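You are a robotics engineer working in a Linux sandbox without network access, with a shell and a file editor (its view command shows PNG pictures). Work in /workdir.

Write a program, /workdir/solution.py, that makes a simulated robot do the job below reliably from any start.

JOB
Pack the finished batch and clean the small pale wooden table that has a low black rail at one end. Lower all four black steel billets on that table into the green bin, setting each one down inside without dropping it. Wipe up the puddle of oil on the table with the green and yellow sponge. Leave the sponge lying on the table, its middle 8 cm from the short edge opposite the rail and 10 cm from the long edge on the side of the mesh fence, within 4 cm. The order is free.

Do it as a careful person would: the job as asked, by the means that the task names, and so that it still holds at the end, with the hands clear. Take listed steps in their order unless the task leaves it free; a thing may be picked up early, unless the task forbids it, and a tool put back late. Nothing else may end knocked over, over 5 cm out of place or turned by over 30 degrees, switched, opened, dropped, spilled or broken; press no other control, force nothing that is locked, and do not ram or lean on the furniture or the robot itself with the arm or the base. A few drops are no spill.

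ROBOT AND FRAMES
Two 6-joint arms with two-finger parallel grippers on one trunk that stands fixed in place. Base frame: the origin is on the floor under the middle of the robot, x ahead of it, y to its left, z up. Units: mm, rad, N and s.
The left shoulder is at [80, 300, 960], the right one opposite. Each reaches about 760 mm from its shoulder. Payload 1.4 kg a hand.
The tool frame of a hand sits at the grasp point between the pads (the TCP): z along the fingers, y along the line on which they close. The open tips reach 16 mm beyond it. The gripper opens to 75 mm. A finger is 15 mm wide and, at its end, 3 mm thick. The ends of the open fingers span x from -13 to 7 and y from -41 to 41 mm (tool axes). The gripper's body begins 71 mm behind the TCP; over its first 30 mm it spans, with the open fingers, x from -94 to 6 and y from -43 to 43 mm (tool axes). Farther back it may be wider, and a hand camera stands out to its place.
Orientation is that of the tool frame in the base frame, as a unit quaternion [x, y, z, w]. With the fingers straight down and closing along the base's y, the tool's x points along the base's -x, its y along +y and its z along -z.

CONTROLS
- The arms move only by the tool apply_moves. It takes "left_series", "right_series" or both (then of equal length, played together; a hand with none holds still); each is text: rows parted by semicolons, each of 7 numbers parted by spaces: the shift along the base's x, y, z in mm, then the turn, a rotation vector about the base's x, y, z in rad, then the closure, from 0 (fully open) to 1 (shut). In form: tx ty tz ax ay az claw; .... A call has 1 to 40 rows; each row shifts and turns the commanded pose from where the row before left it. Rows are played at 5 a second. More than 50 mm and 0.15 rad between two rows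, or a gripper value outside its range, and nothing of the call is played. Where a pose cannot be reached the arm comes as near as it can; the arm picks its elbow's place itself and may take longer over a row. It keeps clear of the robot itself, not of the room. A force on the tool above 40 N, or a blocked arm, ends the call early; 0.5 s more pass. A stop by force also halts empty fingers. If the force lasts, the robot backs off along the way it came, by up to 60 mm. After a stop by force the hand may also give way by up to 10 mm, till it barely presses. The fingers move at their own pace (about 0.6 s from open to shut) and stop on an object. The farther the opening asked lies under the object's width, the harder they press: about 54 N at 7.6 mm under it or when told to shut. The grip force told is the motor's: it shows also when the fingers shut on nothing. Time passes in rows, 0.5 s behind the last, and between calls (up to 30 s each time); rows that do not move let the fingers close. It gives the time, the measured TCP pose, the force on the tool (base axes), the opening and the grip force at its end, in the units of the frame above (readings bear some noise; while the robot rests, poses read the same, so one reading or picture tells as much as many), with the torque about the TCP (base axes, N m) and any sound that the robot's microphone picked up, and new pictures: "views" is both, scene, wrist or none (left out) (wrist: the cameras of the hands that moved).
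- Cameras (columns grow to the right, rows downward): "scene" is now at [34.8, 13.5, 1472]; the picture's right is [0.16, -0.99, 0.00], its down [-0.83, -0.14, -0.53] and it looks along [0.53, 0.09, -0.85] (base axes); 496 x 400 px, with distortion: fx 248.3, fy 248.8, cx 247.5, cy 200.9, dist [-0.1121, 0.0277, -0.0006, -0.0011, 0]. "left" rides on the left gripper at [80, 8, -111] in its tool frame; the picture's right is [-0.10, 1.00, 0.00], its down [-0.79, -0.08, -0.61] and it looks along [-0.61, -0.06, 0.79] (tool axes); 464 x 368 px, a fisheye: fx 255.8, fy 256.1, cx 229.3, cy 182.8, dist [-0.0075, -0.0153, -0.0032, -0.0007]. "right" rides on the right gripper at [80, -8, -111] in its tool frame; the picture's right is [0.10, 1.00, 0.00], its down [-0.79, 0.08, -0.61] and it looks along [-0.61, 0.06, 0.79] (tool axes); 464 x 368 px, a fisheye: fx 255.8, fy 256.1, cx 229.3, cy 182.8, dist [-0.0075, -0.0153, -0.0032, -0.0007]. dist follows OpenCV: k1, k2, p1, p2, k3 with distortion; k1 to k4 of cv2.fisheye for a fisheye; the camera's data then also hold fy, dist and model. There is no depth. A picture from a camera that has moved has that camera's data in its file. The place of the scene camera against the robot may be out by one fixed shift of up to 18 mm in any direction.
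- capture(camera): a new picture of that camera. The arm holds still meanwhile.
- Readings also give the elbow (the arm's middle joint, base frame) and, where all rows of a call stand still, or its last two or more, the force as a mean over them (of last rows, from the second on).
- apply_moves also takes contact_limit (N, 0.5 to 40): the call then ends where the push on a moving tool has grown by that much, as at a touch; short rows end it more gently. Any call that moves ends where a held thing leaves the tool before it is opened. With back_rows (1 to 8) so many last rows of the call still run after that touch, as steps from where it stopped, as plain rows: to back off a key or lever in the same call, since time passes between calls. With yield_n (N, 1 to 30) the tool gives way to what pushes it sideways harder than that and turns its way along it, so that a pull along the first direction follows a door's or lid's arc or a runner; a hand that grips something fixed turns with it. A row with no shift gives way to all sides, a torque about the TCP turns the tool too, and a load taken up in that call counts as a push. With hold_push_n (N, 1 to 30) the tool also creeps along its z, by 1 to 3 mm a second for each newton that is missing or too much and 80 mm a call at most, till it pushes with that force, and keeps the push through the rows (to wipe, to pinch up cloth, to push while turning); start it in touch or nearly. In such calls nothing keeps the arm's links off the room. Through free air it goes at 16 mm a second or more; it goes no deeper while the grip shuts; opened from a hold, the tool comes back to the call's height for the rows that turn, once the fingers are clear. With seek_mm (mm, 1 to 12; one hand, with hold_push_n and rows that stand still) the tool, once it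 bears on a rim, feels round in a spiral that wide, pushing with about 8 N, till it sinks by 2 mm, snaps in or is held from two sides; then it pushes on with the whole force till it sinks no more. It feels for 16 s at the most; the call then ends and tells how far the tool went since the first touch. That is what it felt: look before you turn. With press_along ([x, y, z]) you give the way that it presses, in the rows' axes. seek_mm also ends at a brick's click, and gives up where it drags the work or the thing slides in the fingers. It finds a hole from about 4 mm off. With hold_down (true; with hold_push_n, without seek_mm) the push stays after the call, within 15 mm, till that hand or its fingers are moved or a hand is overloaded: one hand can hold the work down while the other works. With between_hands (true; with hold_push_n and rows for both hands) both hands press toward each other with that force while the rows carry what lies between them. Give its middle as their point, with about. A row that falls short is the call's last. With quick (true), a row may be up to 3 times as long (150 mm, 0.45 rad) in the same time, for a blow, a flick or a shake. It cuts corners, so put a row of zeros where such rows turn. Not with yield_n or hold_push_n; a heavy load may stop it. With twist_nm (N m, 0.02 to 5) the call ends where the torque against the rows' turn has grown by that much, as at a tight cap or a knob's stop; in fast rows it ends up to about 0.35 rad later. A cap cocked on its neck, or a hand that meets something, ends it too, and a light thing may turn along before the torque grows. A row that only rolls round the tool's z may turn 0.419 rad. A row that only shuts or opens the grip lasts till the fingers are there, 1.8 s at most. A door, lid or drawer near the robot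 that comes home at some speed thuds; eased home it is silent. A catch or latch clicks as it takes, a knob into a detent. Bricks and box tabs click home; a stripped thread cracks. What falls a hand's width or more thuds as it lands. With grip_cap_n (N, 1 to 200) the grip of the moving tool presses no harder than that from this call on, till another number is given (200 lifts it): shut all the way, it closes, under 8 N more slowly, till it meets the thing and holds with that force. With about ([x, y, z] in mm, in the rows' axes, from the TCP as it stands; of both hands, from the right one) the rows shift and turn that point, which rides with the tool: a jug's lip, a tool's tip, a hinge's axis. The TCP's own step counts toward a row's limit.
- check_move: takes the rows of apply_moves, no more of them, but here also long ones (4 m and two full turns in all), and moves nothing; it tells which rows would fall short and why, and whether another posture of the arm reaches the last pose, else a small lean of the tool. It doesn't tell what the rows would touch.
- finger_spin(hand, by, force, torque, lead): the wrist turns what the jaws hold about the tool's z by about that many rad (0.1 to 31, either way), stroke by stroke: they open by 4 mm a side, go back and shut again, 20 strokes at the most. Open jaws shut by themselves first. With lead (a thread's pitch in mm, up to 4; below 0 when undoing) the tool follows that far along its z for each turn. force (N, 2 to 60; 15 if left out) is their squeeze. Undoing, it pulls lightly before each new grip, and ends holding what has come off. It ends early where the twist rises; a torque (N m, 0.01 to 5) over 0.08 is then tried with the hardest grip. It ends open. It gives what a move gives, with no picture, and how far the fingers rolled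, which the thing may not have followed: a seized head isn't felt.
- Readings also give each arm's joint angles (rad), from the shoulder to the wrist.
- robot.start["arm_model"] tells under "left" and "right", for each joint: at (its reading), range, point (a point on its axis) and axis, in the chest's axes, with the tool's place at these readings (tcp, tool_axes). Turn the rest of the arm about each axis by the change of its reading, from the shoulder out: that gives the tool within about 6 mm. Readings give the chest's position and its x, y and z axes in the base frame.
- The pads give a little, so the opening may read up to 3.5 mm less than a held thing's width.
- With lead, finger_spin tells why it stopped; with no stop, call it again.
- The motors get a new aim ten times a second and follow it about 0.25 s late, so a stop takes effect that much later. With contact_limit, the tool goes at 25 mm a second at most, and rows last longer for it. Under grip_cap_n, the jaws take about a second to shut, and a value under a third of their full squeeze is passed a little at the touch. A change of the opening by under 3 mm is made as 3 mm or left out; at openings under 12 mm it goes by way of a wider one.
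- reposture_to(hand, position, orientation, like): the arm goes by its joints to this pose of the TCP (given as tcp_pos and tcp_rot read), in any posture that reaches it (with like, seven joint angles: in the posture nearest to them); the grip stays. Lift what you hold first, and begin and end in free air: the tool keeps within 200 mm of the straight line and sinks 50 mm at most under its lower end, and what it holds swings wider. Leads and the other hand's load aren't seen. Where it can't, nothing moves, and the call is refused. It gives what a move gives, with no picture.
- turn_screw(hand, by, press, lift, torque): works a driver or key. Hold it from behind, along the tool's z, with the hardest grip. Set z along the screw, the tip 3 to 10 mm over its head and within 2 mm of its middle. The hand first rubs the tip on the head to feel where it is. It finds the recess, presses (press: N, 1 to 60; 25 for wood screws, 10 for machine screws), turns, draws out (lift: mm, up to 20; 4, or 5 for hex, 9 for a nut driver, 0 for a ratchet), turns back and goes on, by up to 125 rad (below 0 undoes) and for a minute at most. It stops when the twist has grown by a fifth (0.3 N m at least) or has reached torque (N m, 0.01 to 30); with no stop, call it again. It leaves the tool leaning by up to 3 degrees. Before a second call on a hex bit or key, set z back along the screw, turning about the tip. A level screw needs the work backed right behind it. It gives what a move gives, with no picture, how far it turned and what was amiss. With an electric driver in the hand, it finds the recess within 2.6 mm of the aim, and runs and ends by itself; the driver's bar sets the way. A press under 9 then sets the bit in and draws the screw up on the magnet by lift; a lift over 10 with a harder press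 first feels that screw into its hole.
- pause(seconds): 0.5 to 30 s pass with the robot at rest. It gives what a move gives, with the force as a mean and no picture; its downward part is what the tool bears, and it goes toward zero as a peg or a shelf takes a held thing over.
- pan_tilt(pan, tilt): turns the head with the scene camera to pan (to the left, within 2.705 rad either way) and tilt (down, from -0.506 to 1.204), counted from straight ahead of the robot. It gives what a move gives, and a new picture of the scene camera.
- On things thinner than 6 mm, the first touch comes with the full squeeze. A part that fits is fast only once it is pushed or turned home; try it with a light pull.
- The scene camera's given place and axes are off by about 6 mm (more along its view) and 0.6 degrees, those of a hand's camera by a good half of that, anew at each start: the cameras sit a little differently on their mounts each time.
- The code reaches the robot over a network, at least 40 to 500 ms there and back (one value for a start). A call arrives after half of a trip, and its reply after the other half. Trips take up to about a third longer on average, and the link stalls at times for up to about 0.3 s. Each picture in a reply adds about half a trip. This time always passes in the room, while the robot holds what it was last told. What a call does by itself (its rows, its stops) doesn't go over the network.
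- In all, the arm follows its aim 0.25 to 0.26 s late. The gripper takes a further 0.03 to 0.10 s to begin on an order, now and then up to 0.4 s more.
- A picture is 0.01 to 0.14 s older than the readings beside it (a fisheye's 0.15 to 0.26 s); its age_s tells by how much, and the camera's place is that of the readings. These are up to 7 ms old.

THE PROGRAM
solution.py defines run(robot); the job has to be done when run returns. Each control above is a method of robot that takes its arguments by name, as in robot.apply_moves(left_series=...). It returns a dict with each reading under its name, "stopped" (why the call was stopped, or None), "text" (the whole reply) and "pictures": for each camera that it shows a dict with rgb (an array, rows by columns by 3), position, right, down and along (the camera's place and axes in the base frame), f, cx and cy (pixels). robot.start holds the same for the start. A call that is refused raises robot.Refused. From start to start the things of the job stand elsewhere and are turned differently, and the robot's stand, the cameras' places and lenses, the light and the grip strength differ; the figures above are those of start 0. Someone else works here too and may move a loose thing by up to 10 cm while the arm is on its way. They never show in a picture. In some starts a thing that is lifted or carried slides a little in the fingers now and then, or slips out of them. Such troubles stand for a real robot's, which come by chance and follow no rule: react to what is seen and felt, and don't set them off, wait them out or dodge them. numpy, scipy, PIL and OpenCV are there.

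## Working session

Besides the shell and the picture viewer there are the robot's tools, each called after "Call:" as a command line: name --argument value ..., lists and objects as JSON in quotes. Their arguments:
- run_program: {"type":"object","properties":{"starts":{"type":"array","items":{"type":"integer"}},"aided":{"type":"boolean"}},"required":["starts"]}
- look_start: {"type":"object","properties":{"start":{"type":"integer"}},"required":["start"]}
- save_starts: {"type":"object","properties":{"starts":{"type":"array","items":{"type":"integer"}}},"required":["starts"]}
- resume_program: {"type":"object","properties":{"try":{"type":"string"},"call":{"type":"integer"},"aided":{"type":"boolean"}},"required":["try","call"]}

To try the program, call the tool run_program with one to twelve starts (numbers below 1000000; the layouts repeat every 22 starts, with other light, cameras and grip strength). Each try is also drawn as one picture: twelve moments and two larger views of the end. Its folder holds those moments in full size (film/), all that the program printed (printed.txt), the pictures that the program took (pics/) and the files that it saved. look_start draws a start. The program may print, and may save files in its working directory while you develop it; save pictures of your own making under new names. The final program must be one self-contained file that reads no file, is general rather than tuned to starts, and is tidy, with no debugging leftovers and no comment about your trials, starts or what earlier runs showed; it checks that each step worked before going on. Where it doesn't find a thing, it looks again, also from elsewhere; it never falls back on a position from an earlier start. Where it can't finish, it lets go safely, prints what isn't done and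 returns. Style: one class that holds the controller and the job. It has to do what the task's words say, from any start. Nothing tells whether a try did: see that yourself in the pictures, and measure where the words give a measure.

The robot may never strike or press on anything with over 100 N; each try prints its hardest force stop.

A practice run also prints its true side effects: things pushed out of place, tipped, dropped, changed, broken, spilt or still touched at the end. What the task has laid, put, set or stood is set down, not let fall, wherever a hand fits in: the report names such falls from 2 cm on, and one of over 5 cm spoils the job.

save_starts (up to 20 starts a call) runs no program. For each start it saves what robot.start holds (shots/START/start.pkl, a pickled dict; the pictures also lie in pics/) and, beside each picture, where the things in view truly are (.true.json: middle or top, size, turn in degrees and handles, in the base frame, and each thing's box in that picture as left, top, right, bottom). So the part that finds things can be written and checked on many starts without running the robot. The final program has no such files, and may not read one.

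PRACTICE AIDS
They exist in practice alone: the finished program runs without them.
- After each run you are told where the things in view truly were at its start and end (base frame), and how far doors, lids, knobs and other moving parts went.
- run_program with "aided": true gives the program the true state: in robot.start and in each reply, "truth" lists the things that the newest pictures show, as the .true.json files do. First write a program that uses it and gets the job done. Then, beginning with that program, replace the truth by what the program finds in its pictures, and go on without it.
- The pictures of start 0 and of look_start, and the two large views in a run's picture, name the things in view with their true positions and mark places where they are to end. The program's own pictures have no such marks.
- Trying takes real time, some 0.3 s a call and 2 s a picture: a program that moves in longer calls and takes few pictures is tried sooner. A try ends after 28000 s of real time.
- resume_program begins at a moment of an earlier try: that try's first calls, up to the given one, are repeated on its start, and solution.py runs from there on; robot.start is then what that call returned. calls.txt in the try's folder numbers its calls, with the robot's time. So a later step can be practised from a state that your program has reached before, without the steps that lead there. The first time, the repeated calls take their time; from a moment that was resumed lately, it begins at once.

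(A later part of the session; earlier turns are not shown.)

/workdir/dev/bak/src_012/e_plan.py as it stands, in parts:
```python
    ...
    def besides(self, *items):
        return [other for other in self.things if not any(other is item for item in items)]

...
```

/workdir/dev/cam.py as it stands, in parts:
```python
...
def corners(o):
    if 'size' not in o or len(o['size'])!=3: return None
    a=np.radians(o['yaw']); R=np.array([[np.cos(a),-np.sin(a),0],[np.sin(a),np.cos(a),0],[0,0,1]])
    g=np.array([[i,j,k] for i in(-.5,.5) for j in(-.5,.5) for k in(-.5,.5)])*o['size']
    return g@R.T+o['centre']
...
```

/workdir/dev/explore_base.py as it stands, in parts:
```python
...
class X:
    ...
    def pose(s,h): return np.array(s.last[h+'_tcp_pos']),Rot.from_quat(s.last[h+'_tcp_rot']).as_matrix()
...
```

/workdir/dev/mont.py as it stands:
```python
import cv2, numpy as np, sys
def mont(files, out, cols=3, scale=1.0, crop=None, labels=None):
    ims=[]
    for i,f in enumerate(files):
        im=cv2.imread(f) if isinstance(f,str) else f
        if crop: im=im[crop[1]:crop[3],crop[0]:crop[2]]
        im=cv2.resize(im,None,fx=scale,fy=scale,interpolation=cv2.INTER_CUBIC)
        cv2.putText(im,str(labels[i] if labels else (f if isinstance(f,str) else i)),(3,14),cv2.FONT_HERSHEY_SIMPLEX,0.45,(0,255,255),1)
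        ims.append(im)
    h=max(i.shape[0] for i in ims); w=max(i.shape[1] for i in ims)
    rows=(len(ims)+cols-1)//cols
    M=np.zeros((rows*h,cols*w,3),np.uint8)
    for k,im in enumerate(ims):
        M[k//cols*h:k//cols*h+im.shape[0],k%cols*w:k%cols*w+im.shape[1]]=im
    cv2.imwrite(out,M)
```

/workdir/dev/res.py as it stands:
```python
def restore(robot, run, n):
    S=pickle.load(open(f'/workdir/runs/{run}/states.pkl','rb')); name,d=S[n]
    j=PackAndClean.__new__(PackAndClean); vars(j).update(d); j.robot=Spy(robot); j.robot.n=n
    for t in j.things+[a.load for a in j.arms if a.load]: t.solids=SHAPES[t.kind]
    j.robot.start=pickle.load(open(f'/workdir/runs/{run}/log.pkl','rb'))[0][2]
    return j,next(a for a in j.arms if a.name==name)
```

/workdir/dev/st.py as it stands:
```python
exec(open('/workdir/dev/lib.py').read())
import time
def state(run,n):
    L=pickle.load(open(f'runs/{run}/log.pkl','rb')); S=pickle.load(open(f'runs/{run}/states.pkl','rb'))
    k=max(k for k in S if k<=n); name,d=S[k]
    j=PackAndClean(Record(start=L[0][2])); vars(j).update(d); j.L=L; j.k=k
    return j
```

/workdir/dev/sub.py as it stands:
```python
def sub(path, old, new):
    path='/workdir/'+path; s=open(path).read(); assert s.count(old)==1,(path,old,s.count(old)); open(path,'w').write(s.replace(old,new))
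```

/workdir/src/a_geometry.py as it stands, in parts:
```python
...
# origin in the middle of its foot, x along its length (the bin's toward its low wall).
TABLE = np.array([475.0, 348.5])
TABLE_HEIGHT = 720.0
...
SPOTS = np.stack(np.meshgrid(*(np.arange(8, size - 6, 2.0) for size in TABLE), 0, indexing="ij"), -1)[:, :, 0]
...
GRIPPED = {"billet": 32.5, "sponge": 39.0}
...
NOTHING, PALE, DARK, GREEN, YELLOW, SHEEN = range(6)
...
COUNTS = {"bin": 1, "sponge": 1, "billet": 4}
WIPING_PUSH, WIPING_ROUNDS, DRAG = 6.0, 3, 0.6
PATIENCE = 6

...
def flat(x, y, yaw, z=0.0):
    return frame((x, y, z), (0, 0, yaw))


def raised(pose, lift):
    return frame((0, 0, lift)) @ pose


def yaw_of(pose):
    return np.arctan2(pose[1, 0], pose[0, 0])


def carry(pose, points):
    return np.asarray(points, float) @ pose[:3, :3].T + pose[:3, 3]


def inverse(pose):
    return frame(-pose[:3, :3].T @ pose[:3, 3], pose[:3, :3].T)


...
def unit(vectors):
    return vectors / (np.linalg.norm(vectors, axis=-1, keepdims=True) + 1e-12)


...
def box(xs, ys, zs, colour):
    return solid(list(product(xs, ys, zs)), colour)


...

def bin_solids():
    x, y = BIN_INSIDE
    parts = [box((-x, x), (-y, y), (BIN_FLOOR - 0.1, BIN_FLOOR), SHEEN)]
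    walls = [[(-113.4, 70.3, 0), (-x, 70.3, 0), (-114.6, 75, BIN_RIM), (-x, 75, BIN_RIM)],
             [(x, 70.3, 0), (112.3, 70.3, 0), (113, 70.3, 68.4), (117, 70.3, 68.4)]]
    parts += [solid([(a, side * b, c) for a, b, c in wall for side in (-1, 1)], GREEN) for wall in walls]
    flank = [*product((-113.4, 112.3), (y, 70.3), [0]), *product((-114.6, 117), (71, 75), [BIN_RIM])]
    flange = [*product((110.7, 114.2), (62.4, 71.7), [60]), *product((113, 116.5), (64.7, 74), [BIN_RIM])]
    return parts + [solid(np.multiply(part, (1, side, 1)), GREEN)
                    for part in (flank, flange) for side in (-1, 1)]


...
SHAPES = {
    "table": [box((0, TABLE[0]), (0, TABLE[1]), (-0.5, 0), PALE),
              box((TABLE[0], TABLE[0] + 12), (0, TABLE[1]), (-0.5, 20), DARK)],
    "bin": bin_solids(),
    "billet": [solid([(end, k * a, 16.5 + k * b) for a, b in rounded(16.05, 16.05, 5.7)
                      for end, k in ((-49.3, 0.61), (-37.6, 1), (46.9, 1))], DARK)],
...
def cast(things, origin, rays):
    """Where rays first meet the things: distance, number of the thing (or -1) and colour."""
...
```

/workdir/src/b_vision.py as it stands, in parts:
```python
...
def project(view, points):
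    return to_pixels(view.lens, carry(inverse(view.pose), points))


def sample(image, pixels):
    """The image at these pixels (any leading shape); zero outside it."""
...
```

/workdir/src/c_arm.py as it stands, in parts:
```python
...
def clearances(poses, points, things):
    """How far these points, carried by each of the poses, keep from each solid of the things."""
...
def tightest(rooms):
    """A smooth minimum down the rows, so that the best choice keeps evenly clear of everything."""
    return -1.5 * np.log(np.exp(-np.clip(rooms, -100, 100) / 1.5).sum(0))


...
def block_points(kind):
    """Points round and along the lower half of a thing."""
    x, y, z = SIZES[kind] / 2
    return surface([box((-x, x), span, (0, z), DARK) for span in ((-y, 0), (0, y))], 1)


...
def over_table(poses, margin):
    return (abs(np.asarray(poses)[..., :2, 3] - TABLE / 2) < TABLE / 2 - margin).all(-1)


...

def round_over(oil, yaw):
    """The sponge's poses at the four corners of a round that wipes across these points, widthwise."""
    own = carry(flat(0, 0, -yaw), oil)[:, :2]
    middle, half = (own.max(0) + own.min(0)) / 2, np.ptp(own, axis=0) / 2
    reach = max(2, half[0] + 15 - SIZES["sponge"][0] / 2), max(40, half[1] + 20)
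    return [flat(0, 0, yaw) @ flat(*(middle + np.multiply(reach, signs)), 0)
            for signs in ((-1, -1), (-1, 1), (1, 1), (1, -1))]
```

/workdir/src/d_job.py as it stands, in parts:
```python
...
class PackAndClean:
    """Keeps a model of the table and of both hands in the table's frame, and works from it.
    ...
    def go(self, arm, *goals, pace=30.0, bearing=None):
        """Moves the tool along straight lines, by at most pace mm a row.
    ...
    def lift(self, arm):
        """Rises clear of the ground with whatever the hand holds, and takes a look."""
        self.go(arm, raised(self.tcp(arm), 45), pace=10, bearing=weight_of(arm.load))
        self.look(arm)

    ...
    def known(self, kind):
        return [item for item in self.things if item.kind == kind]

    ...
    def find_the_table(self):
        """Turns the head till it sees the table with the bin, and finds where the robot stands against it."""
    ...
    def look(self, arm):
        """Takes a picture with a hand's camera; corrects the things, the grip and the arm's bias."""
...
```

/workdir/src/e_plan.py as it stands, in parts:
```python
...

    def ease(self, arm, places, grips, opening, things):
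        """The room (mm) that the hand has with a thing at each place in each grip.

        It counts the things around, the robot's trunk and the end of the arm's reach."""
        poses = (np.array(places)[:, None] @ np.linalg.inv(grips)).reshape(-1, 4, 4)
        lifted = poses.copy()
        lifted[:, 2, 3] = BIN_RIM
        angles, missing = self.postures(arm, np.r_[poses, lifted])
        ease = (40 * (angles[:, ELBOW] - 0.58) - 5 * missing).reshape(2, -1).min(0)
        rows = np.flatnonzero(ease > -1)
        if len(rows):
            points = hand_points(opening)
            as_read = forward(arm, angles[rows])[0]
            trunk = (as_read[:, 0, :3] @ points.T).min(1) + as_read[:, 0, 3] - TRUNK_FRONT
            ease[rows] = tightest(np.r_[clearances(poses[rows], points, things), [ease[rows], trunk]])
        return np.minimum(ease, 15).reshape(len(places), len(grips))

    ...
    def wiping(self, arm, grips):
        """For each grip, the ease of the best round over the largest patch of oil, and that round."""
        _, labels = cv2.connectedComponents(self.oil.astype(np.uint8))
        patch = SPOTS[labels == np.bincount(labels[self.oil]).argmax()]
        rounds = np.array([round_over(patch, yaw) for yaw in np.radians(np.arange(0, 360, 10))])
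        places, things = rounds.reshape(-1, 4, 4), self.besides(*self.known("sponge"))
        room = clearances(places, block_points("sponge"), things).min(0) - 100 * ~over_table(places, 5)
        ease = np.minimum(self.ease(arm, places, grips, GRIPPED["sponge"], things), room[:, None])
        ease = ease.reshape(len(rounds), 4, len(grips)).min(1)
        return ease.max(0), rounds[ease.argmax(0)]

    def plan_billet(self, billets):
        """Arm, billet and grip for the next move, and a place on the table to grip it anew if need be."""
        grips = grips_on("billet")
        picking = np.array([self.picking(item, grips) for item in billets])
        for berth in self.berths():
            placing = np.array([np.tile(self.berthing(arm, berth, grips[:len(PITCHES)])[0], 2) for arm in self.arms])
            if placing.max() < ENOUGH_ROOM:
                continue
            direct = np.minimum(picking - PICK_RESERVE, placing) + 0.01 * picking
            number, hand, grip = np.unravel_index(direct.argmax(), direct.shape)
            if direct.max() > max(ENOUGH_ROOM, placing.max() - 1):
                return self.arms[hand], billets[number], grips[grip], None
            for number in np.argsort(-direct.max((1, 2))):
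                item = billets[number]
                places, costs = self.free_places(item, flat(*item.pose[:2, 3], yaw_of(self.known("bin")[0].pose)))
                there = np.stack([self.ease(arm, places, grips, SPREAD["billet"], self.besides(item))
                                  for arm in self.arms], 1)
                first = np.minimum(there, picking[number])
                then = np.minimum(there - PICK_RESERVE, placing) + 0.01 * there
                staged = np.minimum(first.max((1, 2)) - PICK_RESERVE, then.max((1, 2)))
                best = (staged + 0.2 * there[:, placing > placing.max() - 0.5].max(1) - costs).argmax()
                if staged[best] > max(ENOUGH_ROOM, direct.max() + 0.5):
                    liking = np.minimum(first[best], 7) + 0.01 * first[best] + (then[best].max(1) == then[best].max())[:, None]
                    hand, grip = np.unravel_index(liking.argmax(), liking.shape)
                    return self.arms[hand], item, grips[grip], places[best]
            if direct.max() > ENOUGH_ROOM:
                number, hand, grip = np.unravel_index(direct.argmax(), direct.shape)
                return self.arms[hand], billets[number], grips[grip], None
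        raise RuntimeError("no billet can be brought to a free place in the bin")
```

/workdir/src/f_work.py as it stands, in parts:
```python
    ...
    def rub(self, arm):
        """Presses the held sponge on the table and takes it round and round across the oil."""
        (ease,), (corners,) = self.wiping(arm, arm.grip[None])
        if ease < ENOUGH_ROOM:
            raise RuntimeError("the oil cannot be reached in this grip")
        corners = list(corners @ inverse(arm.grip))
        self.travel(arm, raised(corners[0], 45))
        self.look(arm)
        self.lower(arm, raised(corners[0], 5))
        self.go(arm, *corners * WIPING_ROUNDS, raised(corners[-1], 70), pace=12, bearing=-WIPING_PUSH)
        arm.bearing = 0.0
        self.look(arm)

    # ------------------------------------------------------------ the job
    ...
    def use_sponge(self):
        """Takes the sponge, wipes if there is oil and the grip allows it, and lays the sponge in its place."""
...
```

```bash
cd /workdir && python - <<'E'
import sys; sys.path.insert(0,'dev')
from mont import mont
mont(['runs/019_start17/v178.jpg','runs/019_start18/v184.jpg','runs/019_start43/v161.jpg','runs/019_start22/v228.jpg'],'dev/m0.png',2,1.1)
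E
```

```text
(no output)
```

View /workdir/dev/m0.png

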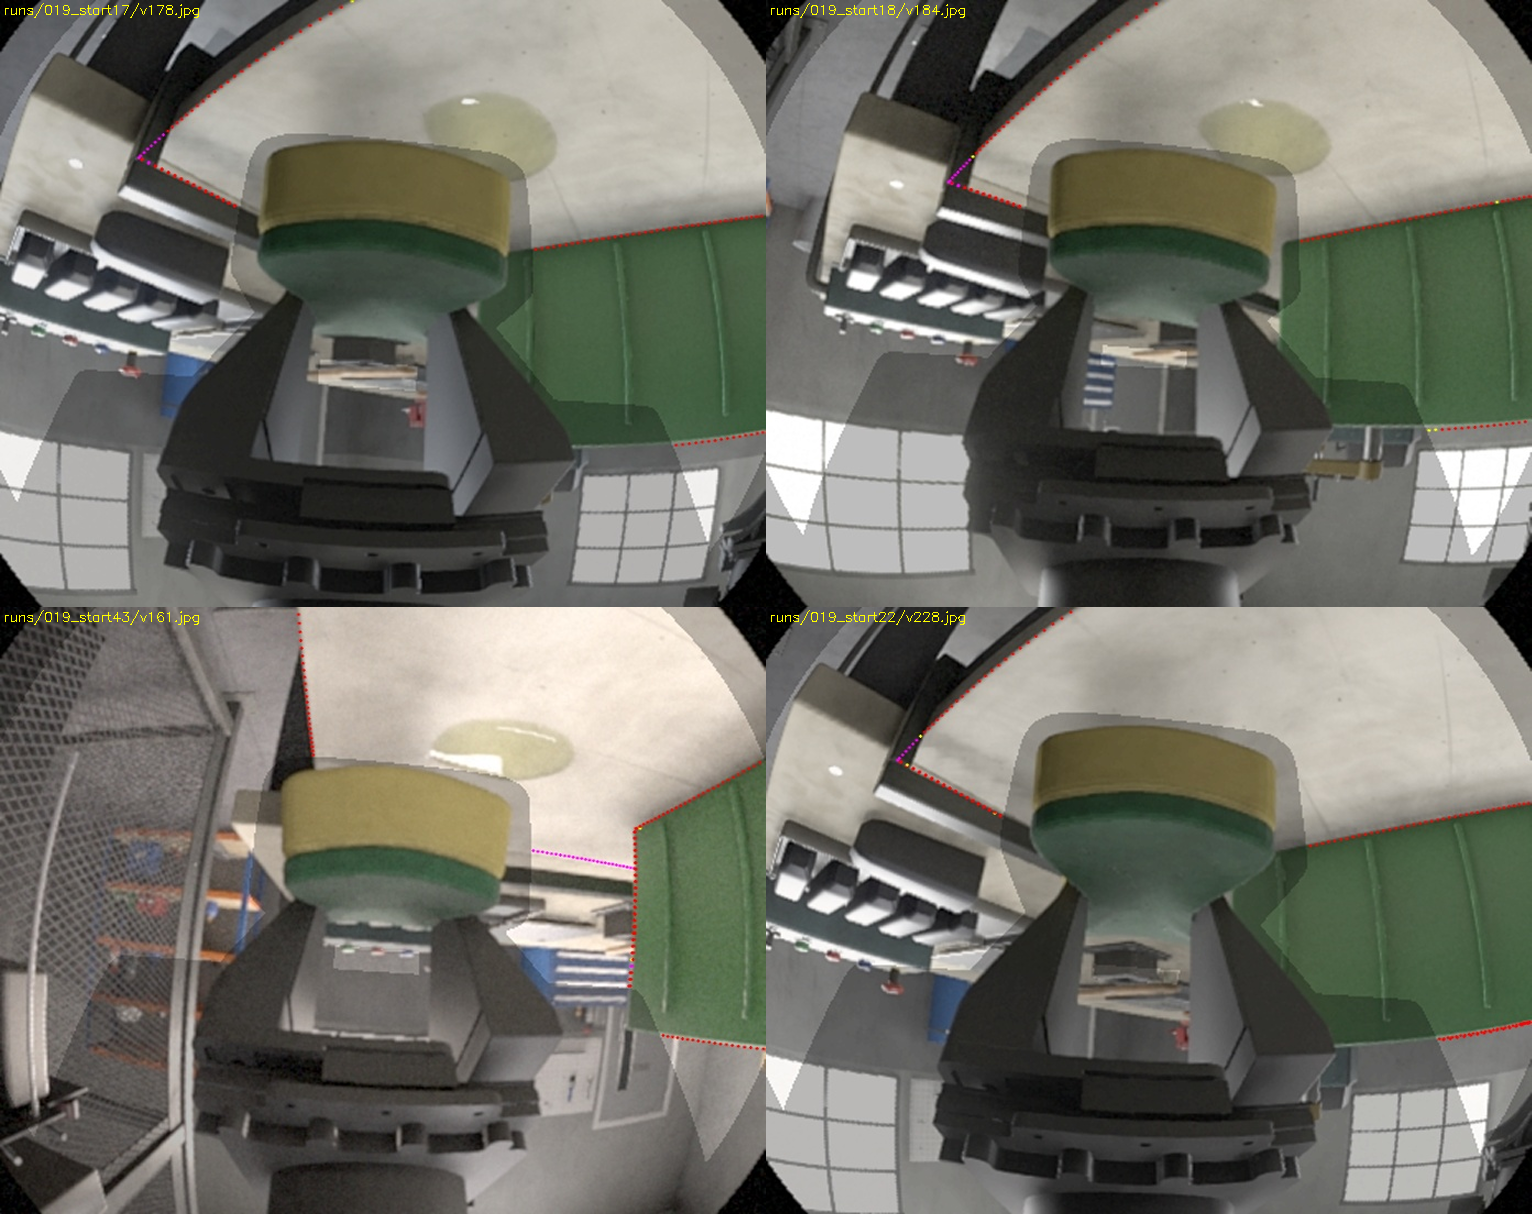

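```bash
cd /workdir && cat > dev/t29.py <<'E'
exec(open('/workdir/dev/st.py').read())
import copy as C
rail=SHAPES['table'][1]; top=SHAPES['table'][0]
bare=[box((0,600),(0,TABLE[1]),(-.5,0),PALE)]
rows=[]
for run in ('019_start43','019_start17','019_start14','019_start20'):
    L=pickle.load(open(f'runs/{run}/log.pkl','rb')); S=pickle.load(open(f'runs/{run}/states.pkl','rb'))
    for n in sorted(S):
        name,d=S[n]; j=PackAndClean(Record(start=L[0][2])); vars(j).update(d); arm=[a for a in j.arms if a.name==name][0]
        if n<15 or not arm.load and n%2: continue
        pic=L[n][2]['pictures'][name]; j.robot=Record(capture=lambda camera:L[n][2]); j.rest=lambda a:None
        j.things[0].solids=[top]
        try: v=j.look(arm)
        except Exception as e: continue
        ys=np.arange(10,170,4.); o=v.pose[:3,3]
        xs=np.arange(440,540,.5); P=np.stack(np.broadcast_arrays(xs[None],ys[:,None],0),-1); px=project(v,P)
        ok=(sample(v.clear,px)>.99)[:,20:140].all(1)&(cast(j.things[1:],o,unit(P[:,70]-o))[1]<0)
        if ok.sum()<6: continue
        prof=np.median(sample(v.tones[PALE],px)[ok],0); k=np.argmax(prof<.5*(np.median(prof[20:40])+prof[20:].min()))
        rows.append((o[0],o[2],xs[k])); print(run[4:],n,o.round(),ok.sum(),xs[k],'slope %.2f'%((xs[k]-o[0])/o[2]))
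R=np.array(rows); s=(R[:,2]-R[:,0])/R[:,1]; print(np.polyfit(s,R[:,2],1))
E
python dev/t29.py 2>&1 | sort -k9 -n | awk 'NR%2==0 || NR<3' | tail -40
```

```text
[ -0.9 492.5]
start14 33 [ -5.  71. 161.] 20 520.5 slope 3.27
start17 32 [ -4.  71. 156.] 20 522.5 slope 3.37
start20 40 [  1.  75. 146.] 19 526.0 slope 3.60
start20 110 [216. 258. 242.] 28 475.5 slope 1.07
start20 57 [216. 280. 235.] 20 475.5 slope 1.10
start14 57 [207. 290. 226.] 15 476.0 slope 1.19
start14 122 [132. 278. 277.] 27 478.5 slope 1.25
start43 96 [119. 287. 249.] 21 481.0 slope 1.45
start17 178 [296. -50. 108.] 10 475.0 slope 1.66
start17 185 [275. -54. 104.] 13 475.0 slope 1.92
start20 212 [252. -50. 103.] 6 501.5 slope 2.42
start17 72 [-41.  74. 199.] 32 506.0 slope 2.75
start43 242 [-49. 109. 175.] 40 516.0 slope 3.24
start43 214 [-49. 112. 172.] 40 517.5 slope 3.28
start17 52 [-21.  62. 120.] 40 482.0 slope 4.19
start20 46 [-18.  65. 107.] 40 495.0 slope 4.77
start14 54 [-28.  57. 107.] 40 487.0 slope 4.80
start43 234 [-50. 109. 109.] 40 473.5 slope 4.82
start43 62 [-60. 154.  85.] 21 440.0 slope 5.86
start17 48 [-21.  61.  77.] 35 481.0 slope 6.53
```

```bash
cd /workdir && python - <<'E'
s=open('dev/t29.py').read()
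s=s[:s.index("        xs=np.arange(440")]+'''        if o[2]<140: continue
        xs=np.arange(420,640,.5); P=np.stack(np.broadcast_arrays(xs[None],ys[:,None],0),-1); px=project(v,P)
        ok=(sample(v.clear,px)>.99)[:,60:260].all(1)&(cast(j.things[1:],o,unit(P[:,130]-o))[1]<0)
        if ok.sum()<10: continue
        prof=np.median(sample(v.tones[PALE],px)[ok],0)
        rows.append(((490-o[0])/o[2],prof,o))
rows.sort(key=lambda r:r[0])
im=np.vstack([np.tile(np.clip(r[1]*200,0,255),(10,1)) for r in rows]).astype('uint8')
im=cv2.cvtColor(cv2.resize(im,None,fx=3,fy=1.3,interpolation=cv2.INTER_NEAREST),cv2.COLOR_GRAY2BGR)
for k,r in enumerate(rows): cv2.putText(im,'%.2f'%r[0],(2,int(13*k+11)),0,.4,(0,0,255))
for x in range(440,640,20): cv2.putText(im,'|%d'%x,(int((x-420)*6),10),0,.4,(255,0,0))
cv2.imwrite('dev/m0.png',im)
pickle.dump(rows,open('dev/rail.pkl','wb'))
'''
s=s.replace("if n<15 or not arm.load and n%2: continue","if n<8: continue")
open('dev/t29.py','w').write(s)
E
python dev/t29.py; python - <<'E'
import cv2
im=cv2.imread('/workdir/runs/018_start13/pics/226_right.png')[170:300,130:420]
a=cv2.imread('/workdir/dev/m0.png'); b=cv2.resize(im,(a.shape[1],int(130*a.shape[1]/290)),interpolation=cv2.INTER_CUBIC)
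import numpy as np; cv2.imwrite('/workdir/dev/m0.png',np.vstack([a,b]))
E
```

```text
(no output)
```

View /workdir/dev/m0.png

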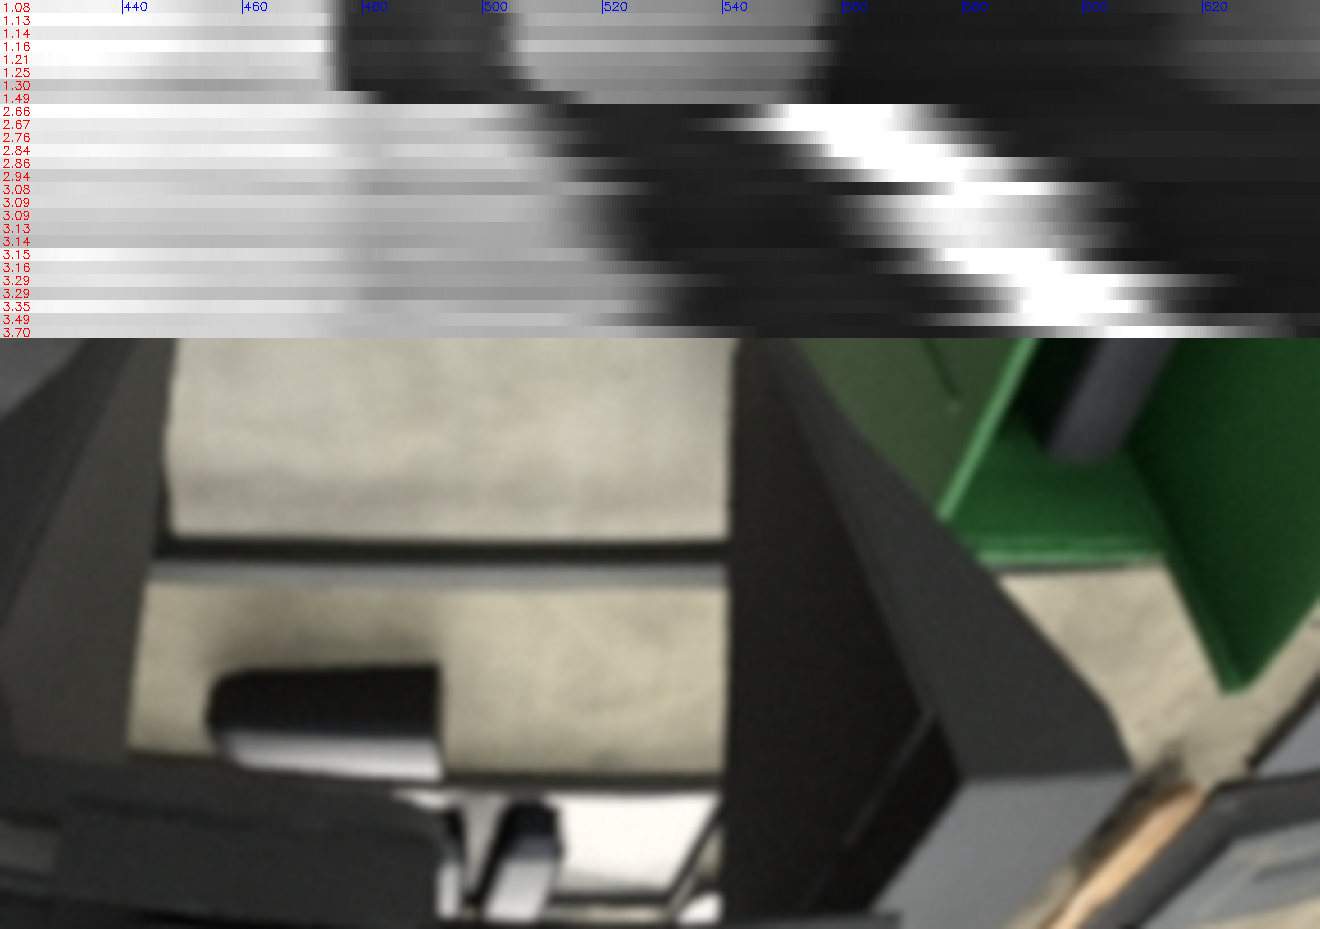

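```bash
cd /workdir && python - <<'E'
import sys; sys.path.insert(0,'dev')
from sub import sub
sub('src/a_geometry.py','''    "table": [box((0, TABLE[0]), (0, TABLE[1]), (-0.5, 0), PALE),
              box((TABLE[0], TABLE[0] + 12), (0, TABLE[1]), (-0.5, 20), DARK)],
''','''    "table": table_solids(),
''')
sub('src/a_geometry.py','''def bin_solids():''','''def table_solids():
    """The top, which runs on unbroken beneath the rail, and the rail, of which only the lower edge is sharp."""
    top = box((0, TABLE[0] + 100), (0, TABLE[1]), (-0.5, 0), PALE)
    rail = box((TABLE[0], TABLE[0] + 17), (0, TABLE[1]), (20, 32), DARK)
    top.edges = top.edges[top.edges[:, 0, 0] < TABLE[0]]
    rail.edges = rail.edges[rail.edges[:, 0, 2] < 20.5]
    return [top, rail]


def bin_solids():''')
sub('src/a_geometry.py','TABLE = np.array([475.0, 348.5])','TABLE = np.array([453.0, 348.5])')
sub('src/a_geometry.py','WIPING_PUSH, WIPING_ROUNDS, DRAG = 6.0, 3, 0.6','WIPING_PUSH, WIPING_ROUNDS, WIPING_MARGIN, DRAG = 6.0, 3, 10.0, 0.6')
s=open('src/c_arm.py').read()
s=s[:s.index('def round_over')]+'''def round_over(oil, yaw, slide):
    """The sponge's poses at the four corners of a round that wipes across these points, widthwise.

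    slide (-1 to 1, lengthwise and widthwise) shifts the round as far as it still covers them."""
    own = carry(flat(0, 0, -yaw), oil)[:, :2]
    middle, half = (own.max(0) + own.min(0)) / 2, np.ptp(own, axis=0) / 2
    needed = half - WIPED
    reach = np.maximum(needed + 8, (2, 25))
    middle += np.multiply(slide, reach - needed)
    return [flat(0, 0, yaw) @ flat(*(middle + reach * signs), 0)
            for signs in ((-1, -1), (-1, 1), (1, 1), (1, -1))]
'''
open('src/c_arm.py','w').write(s)
sub('src/a_geometry.py','PATIENCE = 6','''# Half the length and width of the part of the pinched sponge that surely wipes.
WIPED = np.array([32.0, 5.0])
PATIENCE = 6''')
s=open('src/e_plan.py').read()
a=s.index('        rounds = np.array([round_over'); b=s.index('    def plan_billet')
s=s[:a]+'''        ways = list(product(np.radians(np.arange(0, 360, 15)), ((0, 0), (1, 0), (-1, 0), (0, 1), (0, -1))))
        rounds = np.array([round_over(patch, yaw, slide) for yaw, slide in ways])
        places, things = rounds.reshape(-1, 4, 4), self.besides(*self.known("sponge"))
        room = clearances(places, block_points("sponge"), things).min(0) - 100 * ~over_table(places, 15)
        ease = self.ease(arm, places, grips, GRIPPED["sponge"], things, WIPING_MARGIN)
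        ease = np.minimum(ease, room[:, None] - WIPING_MARGIN).reshape(len(rounds), 4, len(grips)).min(1)
        ease *= np.array([0.2 if any(slide) else 1 for _, slide in ways])[:, None]
        return ease.max(0), rounds[ease.argmax(0)]

'''+s[b:]
open('src/e_plan.py','w').write(s)
sub('src/e_plan.py','def ease(self, arm, places, grips, opening, things):','def ease(self, arm, places, grips, opening, things, margin=0.0):')
sub('src/e_plan.py','''            ease[rows] = tightest(np.r_[clearances(poses[rows], points, things), [ease[rows], trunk]])''','''            rooms = clearances(poses[rows], points, things) - margin
            ease[rows] = tightest(np.r_[rooms, [ease[rows], trunk]])''')
sub('src/f_work.py','''        self.go(arm, *corners * WIPING_ROUNDS, raised(corners[-1], 70), pace=12, bearing=-WIPING_PUSH)
        arm.bearing = 0.0
        self.look(arm)
''','''        self.go(arm, corners[0], bearing=-WIPING_PUSH)
        for _ in range(WIPING_ROUNDS):
            self.go(arm, *corners[1:], corners[0], pace=12)
        self.lift(arm)
''')
E
cat > dev/t30.py <<'E'
exec(open('/workdir/dev/st.py').read())
import glob
for run in sorted(glob.glob('runs/01[679]*')):
    L=pickle.load(open(run+'/log.pkl','rb')); r=[r for n,k,r in L if n=='pan_tilt'][0]
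    j=PackAndClean(Record(start=L[0][2],pan_tilt=lambda **k:r,Refused=KeyError)); j.working=[]
    t=time.time(); j.find_the_table()
    print(run[5:],inverse(j.stand)[:3,3],'%.1f'%np.degrees(yaw_of(j.stand)),' '.join('%s(%d,%d|%d)%d'%(t.kind[:3],*t.pose[:2,3],np.degrees(yaw_of(t.pose)),100*t.seen) for t in j.things),j.oil.sum(),SPOTS[j.oil].mean(0)[:2])
E
python dev/t30.py
```

```text
016_start21 [ 297.9 -241.1  733.6] 0.2 tab(0,0|0)99 bin(289,264|0)91 spo(215,76|89)89 bil(74,219|-179)99 bil(77,143|0)99 bil(76,68|0)99 bil(64,326|1)99 478 [346.   85.4]
016_start4 [ 246.9 -181.9  734.6] 0.2 tab(0,0|0)99 bin(287,263|0)92 spo(215,76|89)98 bil(72,220|0)99 bil(63,328|1)99 bil(77,144|0)99 bil(76,68|0)99 440 [344.8  86. ]
016_start5 [ 246.6 -191.6  736.2] 0.4 tab(0,0|0)99 bin(288,262|0)89 spo(215,75|89)99 bil(72,219|0)99 bil(75,67|0)99 bil(77,144|0)99 bil(63,327|0)99 508 [345.3  85.7]
016_start6 [ 236.8 -188.9  720.9] -0.3 tab(0,0|0)99 bin(288,262|0)91 spo(215,75|89)98 bil(73,219|0)99 bil(76,68|0)99 bil(78,143|0)99 bil(65,328|1)99 492 [345.5  85.1]
017_start10 [ 248.5 -178.9  712.1] 0.3 tab(0,0|0)99 bin(287,263|0)87 spo(216,75|89)99 bil(63,328|0)99 bil(72,219|0)99 bil(75,67|0)99 bil(77,143|0)99 500 [345.4  85.3]
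017_start11 [ 238.6 -174.5  734.4] 0.2 tab(0,0|0)99 bin(287,262|0)91 spo(215,75|89)99 bil(76,67|0)99 bil(63,328|0)99 bil(73,219|0)99 bil(77,143|0)99 514 [344.9  85.6]
017_start12 [ 236.4 -189.3  732.5] -0.3 tab(0,0|0)99 bin(288,263|0)88 spo(216,75|89)99 bil(76,67|0)99 bil(73,220|0)99 bil(78,144|0)99 bil(64,328|0)99 486 [345.1  84.9]
017_start13 [ 232.8 -186.4  723. ] -0.3 tab(0,0|0)99 bin(288,262|0)94 spo(216,75|89)99 bil(73,220|0)99 bil(65,329|0)99 bil(78,144|0)99 bil(76,68|0)99 464 [345.   85.7]
017_start6 [ 236.8 -188.9  721. ] -0.3 tab(0,0|0)99 bin(289,262|0)91 spo(215,75|89)98 bil(73,219|0)99 bil(76,68|0)99 bil(64,328|0)99 bil(79,143|-179)99 496 [345.5  84.7]
017_start7 [ 229.  -185.2  732.2] 0.6 tab(0,0|0)99 bin(287,264|0)89 spo(216,76|89)99 bil(73,220|0)99 bil(63,328|1)99 bil(78,144|0)99 bil(77,68|0)99 479 [345.6  86.4]
017_start8 [ 242.7 -187.6  735.1] -0.2 tab(0,0|0)99 bin(286,263|0)88 spo(215,76|89)96 bil(72,220|0)99 bil(63,328|1)99 bil(77,144|0)99 bil(76,68|0)99 456 [344.7  86. ]
017_start9 [ 249.6 -173.3  729.2] 0.9 tab(0,0|0)99 bin(287,264|0)92 spo(215,75|90)95 bil(73,220|0)99 bil(76,68|0)99 bil(63,327|1)99 bil(78,144|0)99 437 [344.8  86.2]
019_start14 [ 252.  -189.7  738.1] 0.8 tab(0,0|0)99 bin(287,263|0)88 spo(216,76|89)98 bil(73,219|0)99 bil(77,68|0)99 bil(63,327|0)99 bil(78,143|0)99 455 [346.  86.]
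019_start15 [ 257.2 -176.   732.2] 0.0 tab(0,0|0)99 bin(287,262|0)92 spo(215,75|89)98 bil(72,219|0)99 bil(75,68|0)99 bil(63,328|0)99 bil(77,143|0)99 477 [344.8  85.1]
019_start16 [ 248.2 -169.7  725.6] -0.7 tab(0,0|0)99 bin(288,262|0)95 spo(216,75|89)99 bil(73,219|0)99 bil(64,328|1)99 bil(76,67|0)99 bil(78,144|0)99 467 [345.   85.2]
019_start17 [ 252.3 -191.3  732.2] 0.4 tab(0,0|0)99 bin(288,263|0)91 spo(216,75|89)99 bil(73,219|0)99 bil(76,68|0)99 bil(64,328|1)99 bil(77,144|0)99 486 [345.5  85. ]
019_start18 [ 242.3 -181.7  737.7] 0.2 tab(0,0|0)99 bin(287,263|0)91 spo(215,76|89)98 bil(72,220|0)99 bil(76,68|0)99 bil(63,327|1)99 bil(78,144|0)99 444 [344.3  86. ]
019_start19 [ 244.7 -184.7  724. ] 0.4 tab(0,0|0)99 bin(287,262|0)95 spo(215,76|89)99 bil(63,328|0)99 bil(76,68|0)99 bil(77,144|0)99 bil(74,219|-179)99 469 [345.4  85.8]
019_start20 [ 238.5 -181.1  733.1] -0.1 tab(0,0|0)99 bin(287,263|0)92 spo(216,76|89)99 bil(72,220|0)99 bil(64,328|1)99 bil(76,68|0)99 bil(78,144|0)99 494 [345.1  85.7]
019_start22 [ 242.5 -186.2  728.2] -0.1 tab(0,0|0)99 bin(288,263|0)89 spo(215,75|89)99 bil(72,220|0)99 bil(77,144|0)99 bil(64,328|0)99 bil(76,68|0)99 494 [345.7  85. ]
019_start23 [ 236.2 -172.   732.4] 0.7 tab(0,0|0)99 bin(288,263|0)94 spo(215,75|89)99 bil(73,219|0)99 bil(64,328|0)99 bil(75,67|0)99 bil(77,144|0)99 489 [344.   85.1]
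019_start43 [ 293.7 -234.6  747.2] -0.0 tab(0,0|0)96 bin(288,263|0)92 spo(215,76|89)99 bil(75,67|0)99 bil(77,143|0)99 bil(72,219|0)99 bil(63,327|0)99 522 [345.7  85.5]
```

```bash
cd /workdir && python - <<'E'
import sys; sys.path.insert(0,'dev')
from sub import sub
sub('dev/st.py','j.L=L; j.k=k','''j.L=L; j.k=k
    for t in j.things: t.solids=SHAPES[t.kind]
    j.oil=j.oil[:len(SPOTS)]''')
sub('dev/res.py','''    j.robot.start=''','''    j.oil=j.oil[:len(SPOTS)]
    j.robot.start=''')
E
cat > dev/t31.py <<'E'
exec(open('/workdir/dev/st.py').read())
def ang(T): return np.degrees(Rotation.from_matrix(T[:3,:3]@np.diag([-1.,1,-1])).as_euler('yxz'))*(-1,1,1)
class Stop(Exception): pass
for run,n in (('019_start43',145),('019_start43',183),('019_start43',211),('019_start22',163),('019_start17',165)):
    j=state(run,n)
    def pick(arm,item,grip):
        (e,),(c,)=j.wiping(arm,grip[None]); print(run,n,j.oil.sum(),arm.name,ang(item.pose@inverse(grip)),'ease %.1f'%e,np.degrees(yaw_of(c[0])).round(),c[:,:2,3].round().tolist(),'%.1fs'%(time.time()-t)); raise Stop
    j.pick=pick; t=time.time()
    try: j.use_sponge()
    except Stop: pass
E
python dev/t31.py
```

```text
019_start43 145 516 right [40.   0.  89.7] ease 15.0 0.0 [[340.0, 55.0], [340.0, 115.0], [344.0, 115.0], [344.0, 55.0]] 9.6s
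019_start43 183 12 right [40.   0.  89.6] ease 3.0 0.0 [[345.0, 67.0], [345.0, 117.0], [349.0, 117.0], [349.0, 67.0]] 8.7s
019_start43 211 9 right [40.  0. -1.] ease 3.0 180.0 [[350.0, 117.0], [350.0, 67.0], [346.0, 67.0], [346.0, 117.0]] 8.4s
019_start22 163 492 right [32.   0.  89.3] ease 15.0 0.0 [[343.0, 55.0], [343.0, 115.0], [347.0, 115.0], [347.0, 55.0]] 9.5s
019_start17 165 485 right [32.   0.  89.9] ease 15.0 0.0 [[342.0, 55.0], [342.0, 117.0], [346.0, 117.0], [346.0, 55.0]] 9.1s
```

```bash
cd /workdir && ls && ls dev src && wc -l src/* && cat dev/build.sh dev/hooks.py dev/e8.py dev/main.py
```

```text
__pycache__
dev
pics
runs
shots
solution.py
src
start0
dev:
bak
build.sh
cam.py
e1.py
e10.py
e2.py
e3.py
e4.py
e5.py
e6.py
e7.py
e8.py
e9.py
explore_base.py
hooks.py
kin.py
lib.py
m0.png
m1.png
main.py
mont.py
oil.py
rail.pkl
res.py
scan.py
show.py
st.py
sub.py
t1.py
t10.py
t11.py
t12.py
t13.py
t14.py
t15.py
t16.py
t17.py
t18.py
t19.py
t2.py
t20.py
t21.py
t22.py
t23.py
t24.py
t25.py
t26.py
t27.py
t28.py
t29.py
t3.py
t30.py
t31.py
t4.py
t5.py
t6.py
t7.py
t8.py
t9.py

src:
a_geometry.py
b_vision.py
c_arm.py
d_job.py
e_plan.py
f_work.py
  207 src/a_geometry.py
  307 src/b_vision.py
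  122 src/c_arm.py
  330 src/d_job.py
  120 src/e_plan.py
  188 src/f_work.py
 1274 total
#!/bin/bash
# usage: build.sh [extra files...]
cd /workdir; cat src/[a-z]_*.py "$@" > solution.py; python -m py_compile solution.py


# ===================== dev hooks
import pickle, time as _time
np.set_printoptions(precision=1, suppress=True, linewidth=170)
ORIGIN = None
LOG = []
STATES = {}
OUT = []
LAST = []
def note(*a):
    OUT.append(' '.join(str(x) for x in a))
def _draw(view, things, S=1.5):
    im=(255*(view.lens['rgb'][...,::-1]/255.)**.6).astype('uint8').copy()
    im[view.clear<.5]=im[view.clear<.5]//4*3
    im=cv2.resize(im,None,fx=S,fy=S,interpolation=cv2.INTER_CUBIC)
    e=outlines(view,things); m=match(view,e,3) if len(e.point) else []
    for p,d in zip(e.pixel,m):
        c=(255,0,255) if np.isnan(d) else (0,0,255) if abs(d)<1.5 else (0,255,255)
        cv2.circle(im,tuple(np.int32(((p+.5)*S-.5)*8)),6,c,-1,cv2.LINE_AA,3)
    return im
class Spy:
    def __init__(s, robot):
        s._r=robot; s.start=robot.start; s.Refused=robot.Refused; s.n=0; s.truth=robot.start.get('truth'); LOG.append(('start',{},robot.start))
    def __getattr__(s, name):
        f=getattr(s._r,name)
        def call(**k):
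            r=f(**k); s.n+=1; LOG.append((name,k,r))
            if r.get('truth'): s.truth=r['truth']
            if r.get('stopped'): note('   !! call',s.n,'stopped:',r['stopped'])
            return r
        return call
def ang(T):
    return np.degrees(Rotation.from_matrix(T[:3,:3]@np.diag([-1.,1,-1])).as_euler('yxz'))*(-1,1,1)
_rest=PackAndClean.rest; PackAndClean.rest=lambda s,a:None
_look=PackAndClean.look; _go=PackAndClean.go; _upd=PackAndClean.update_things
def upd(self,view,cd,held=()):
    fit=_upd(self,view,cd,held); LAST[:]=[fit]; cv2.imwrite('v%03d.jpg'%self.robot.n,_draw(fit.view,fit.things)); return fit
def look(self, arm):
    import copy as _c
    _rest(self,arm)
    STATES[self.robot.n+1]=_c.deepcopy((arm.name,{k:(v if k!='reading' else {a:b for a,b in v.items() if a!='pictures'}) for k,v in vars(self).items() if k!='robot'}),{id(v):v for v in SHAPES.values()})
    b=self.tcp(arm); t0=_time.process_time(); vw=_look(self,arm); fit=LAST[0]; a=self.tcp(arm); g=gap(b,a)
    note('%3d look %s'%(self.robot.n,arm.name[0]),a[:3,3],ang(a),'d',g[:3],np.degrees(g[3:]),'sd',np.sqrt(np.diag(fit.camera_doubt))[:3],
         ' '.join('%s%d/%d'%(t.kind[:3],t.shown,100*t.seen) for t in fit.things if t.shown>1),'%.1fs'%(_time.process_time()-t0))
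    if arm.load:
        p=arm.load.pose; note('      load',p[:3,3],np.degrees(Rotation.from_matrix(p[:3,:3]).as_euler('xyz')),'pad',carry(inverse(arm.grip),PAD_MIDDLE),true_load(self,arm))
    return vw
def go(self, arm, *goals, **k):
    try: _go(self,arm,*goals,**k)
    finally:
        g=gap(goals[-1],self.tcp(arm)); r=self.reading
        note('%3d go %s'%(self.robot.n,arm.name[0]),goals[-1][:3,3],ang(goals[-1]),'off',g[:3],np.degrees(g[3:]),'F',np.array(r[arm.name+'_contact_force']),'op',r[arm.name+'_opening'],'el %.2f'%self.angles(arm)[2],'t',r['time'])
PackAndClean.look=look; PackAndClean.go=go; PackAndClean.update_things=upd
def finish():
    open('notes.txt','w').write('\n'.join(OUT)+'\n'); pickle.dump(LOG,open('log.pkl','wb')); pickle.dump(STATES,open('states.pkl','wb'))
def truths(job):
    return [(t['name'][-6:],t['centre'],t.get('yaw'),t.get('tilt')) for t in job.robot.truth or [] if t['name'] in('ground steel billet','pass bin','sponge')]
def parts(j,a,things=None):
    T=j.tcp(a)[None]; th=things or j.known('bin'); op=j.reading[a.name+'_opening']; F=finger_solids(op)
    out=[('tip',[F[0],F[2]]),('fbase',[F[1],F[3]])]+list(zip(('body','motor','wrist','stalk','cam'),[[h] for h in HAND]))
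    b=j.known('bin')[0]; L=inverse(b.pose)@T[0]
    return 'inbin %s %s '%(L[:3,3],ang(L))+' '.join('%s %.1f'%(n,clearances(T,surface(s,1),th).min()) for n,s in out)+' | bin %s %.1f'%(b.pose[:2,3],np.degrees(yaw_of(b.pose)))
def brief(j):
    return ' '.join('%s(%d,%d,%d|%s,%s)'%(n[-3:],c[0]-O_(j)[0],c[1]-O_(j)[1],c[2]-720,None if y is None else round(y-90),t) for n,c,y,t in truths(j))
def O_(j): return (294,-235.6) if any(t['name']=='billet table' and t['top'][0]>480 for t in j.robot.start.get('truth') or []) else (244,-185.6)
def _wrap(name,before=None,after=None):
    f=getattr(PackAndClean,name,None)
    if not f: return
    def g(self,*a,**k):
        if before: before(self,*a,**k)
        t0=_time.process_time()
        try: r=f(self,*a,**k)
        except Exception as e:
            note('  !! %s raised: %r'%(name,e)); raise
        if after: after(self,r,_time.process_time()-t0,*a,**k)
        return r
    setattr(PackAndClean,name,g)
_wrap('plan_billet',after=lambda s,r,t,*a: note('PLAN',r[0].name,r[1].pose[:2,3],ang(r[1].pose@inverse(r[2])),'stage',None if r[3] is None else (r[3][:2,3],round(np.degrees(yaw_of(r[3])))),'%.1fs'%t))
_wrap('set_down',before=lambda s,arm,g,p,*a: note('SET',g.kind,p[:3,3],np.degrees(Rotation.from_matrix(p[:3,:3]).as_euler('xyz'))))
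_wrap('let_go',before=lambda s,arm,*a: note('LETGO',parts(s,arm)),after=lambda s,*a: note('  truth',brief(s),'\n  model',' '.join('%s(%d,%d,%d|%d)'%(t.kind[:3],*t.pose[:3,3],np.degrees(yaw_of(t.pose))) for t in s.things[1:])))
def model(s): return ' '.join('%s(%d,%d,%d|%d)'%(t.kind[:3],*t.pose[:3,3],np.degrees(yaw_of(t.pose))) for t in s.things[1:])
for _n in ('pick','stow','lay_down','let_down','rub','search','use_sponge','pack_billet','recover','find_the_table'): _wrap(_n,before=lambda s,*a,_n=_n: note('>>',_n))
_wrap('survey',after=lambda s,*a: note('SURVEY',s.robot.n,'oil',s.oil.sum(),' '.join('%s%d/%d'%(t.kind[:3],t.shown,100*t.seen) for t in s.things),'\n  truth',brief(s),'\n  model',model(s)))

def true_load(j,arm):
    T=[t for t in truths(j) if (t[0]=='billet')==(arm.load.kind=='billet') and t[0]!='ss bin']
    if not T: return ''
    m=carry(arm.load.pose,(0,0,SIZES[arm.load.kind][2]/2)); d=[np.array(t[1])-(*O_(j),720)-m for t in T]; k=np.argmin(np.linalg.norm(d,axis=1))
    return 'true-model %s tilt %s'%(d[k],T[k][3])
def run(robot):
    j=PackAndClean(Spy(robot))
    try: j.work()
    finally: finish()


def run(robot):
    PackAndClean(robot).work()
```

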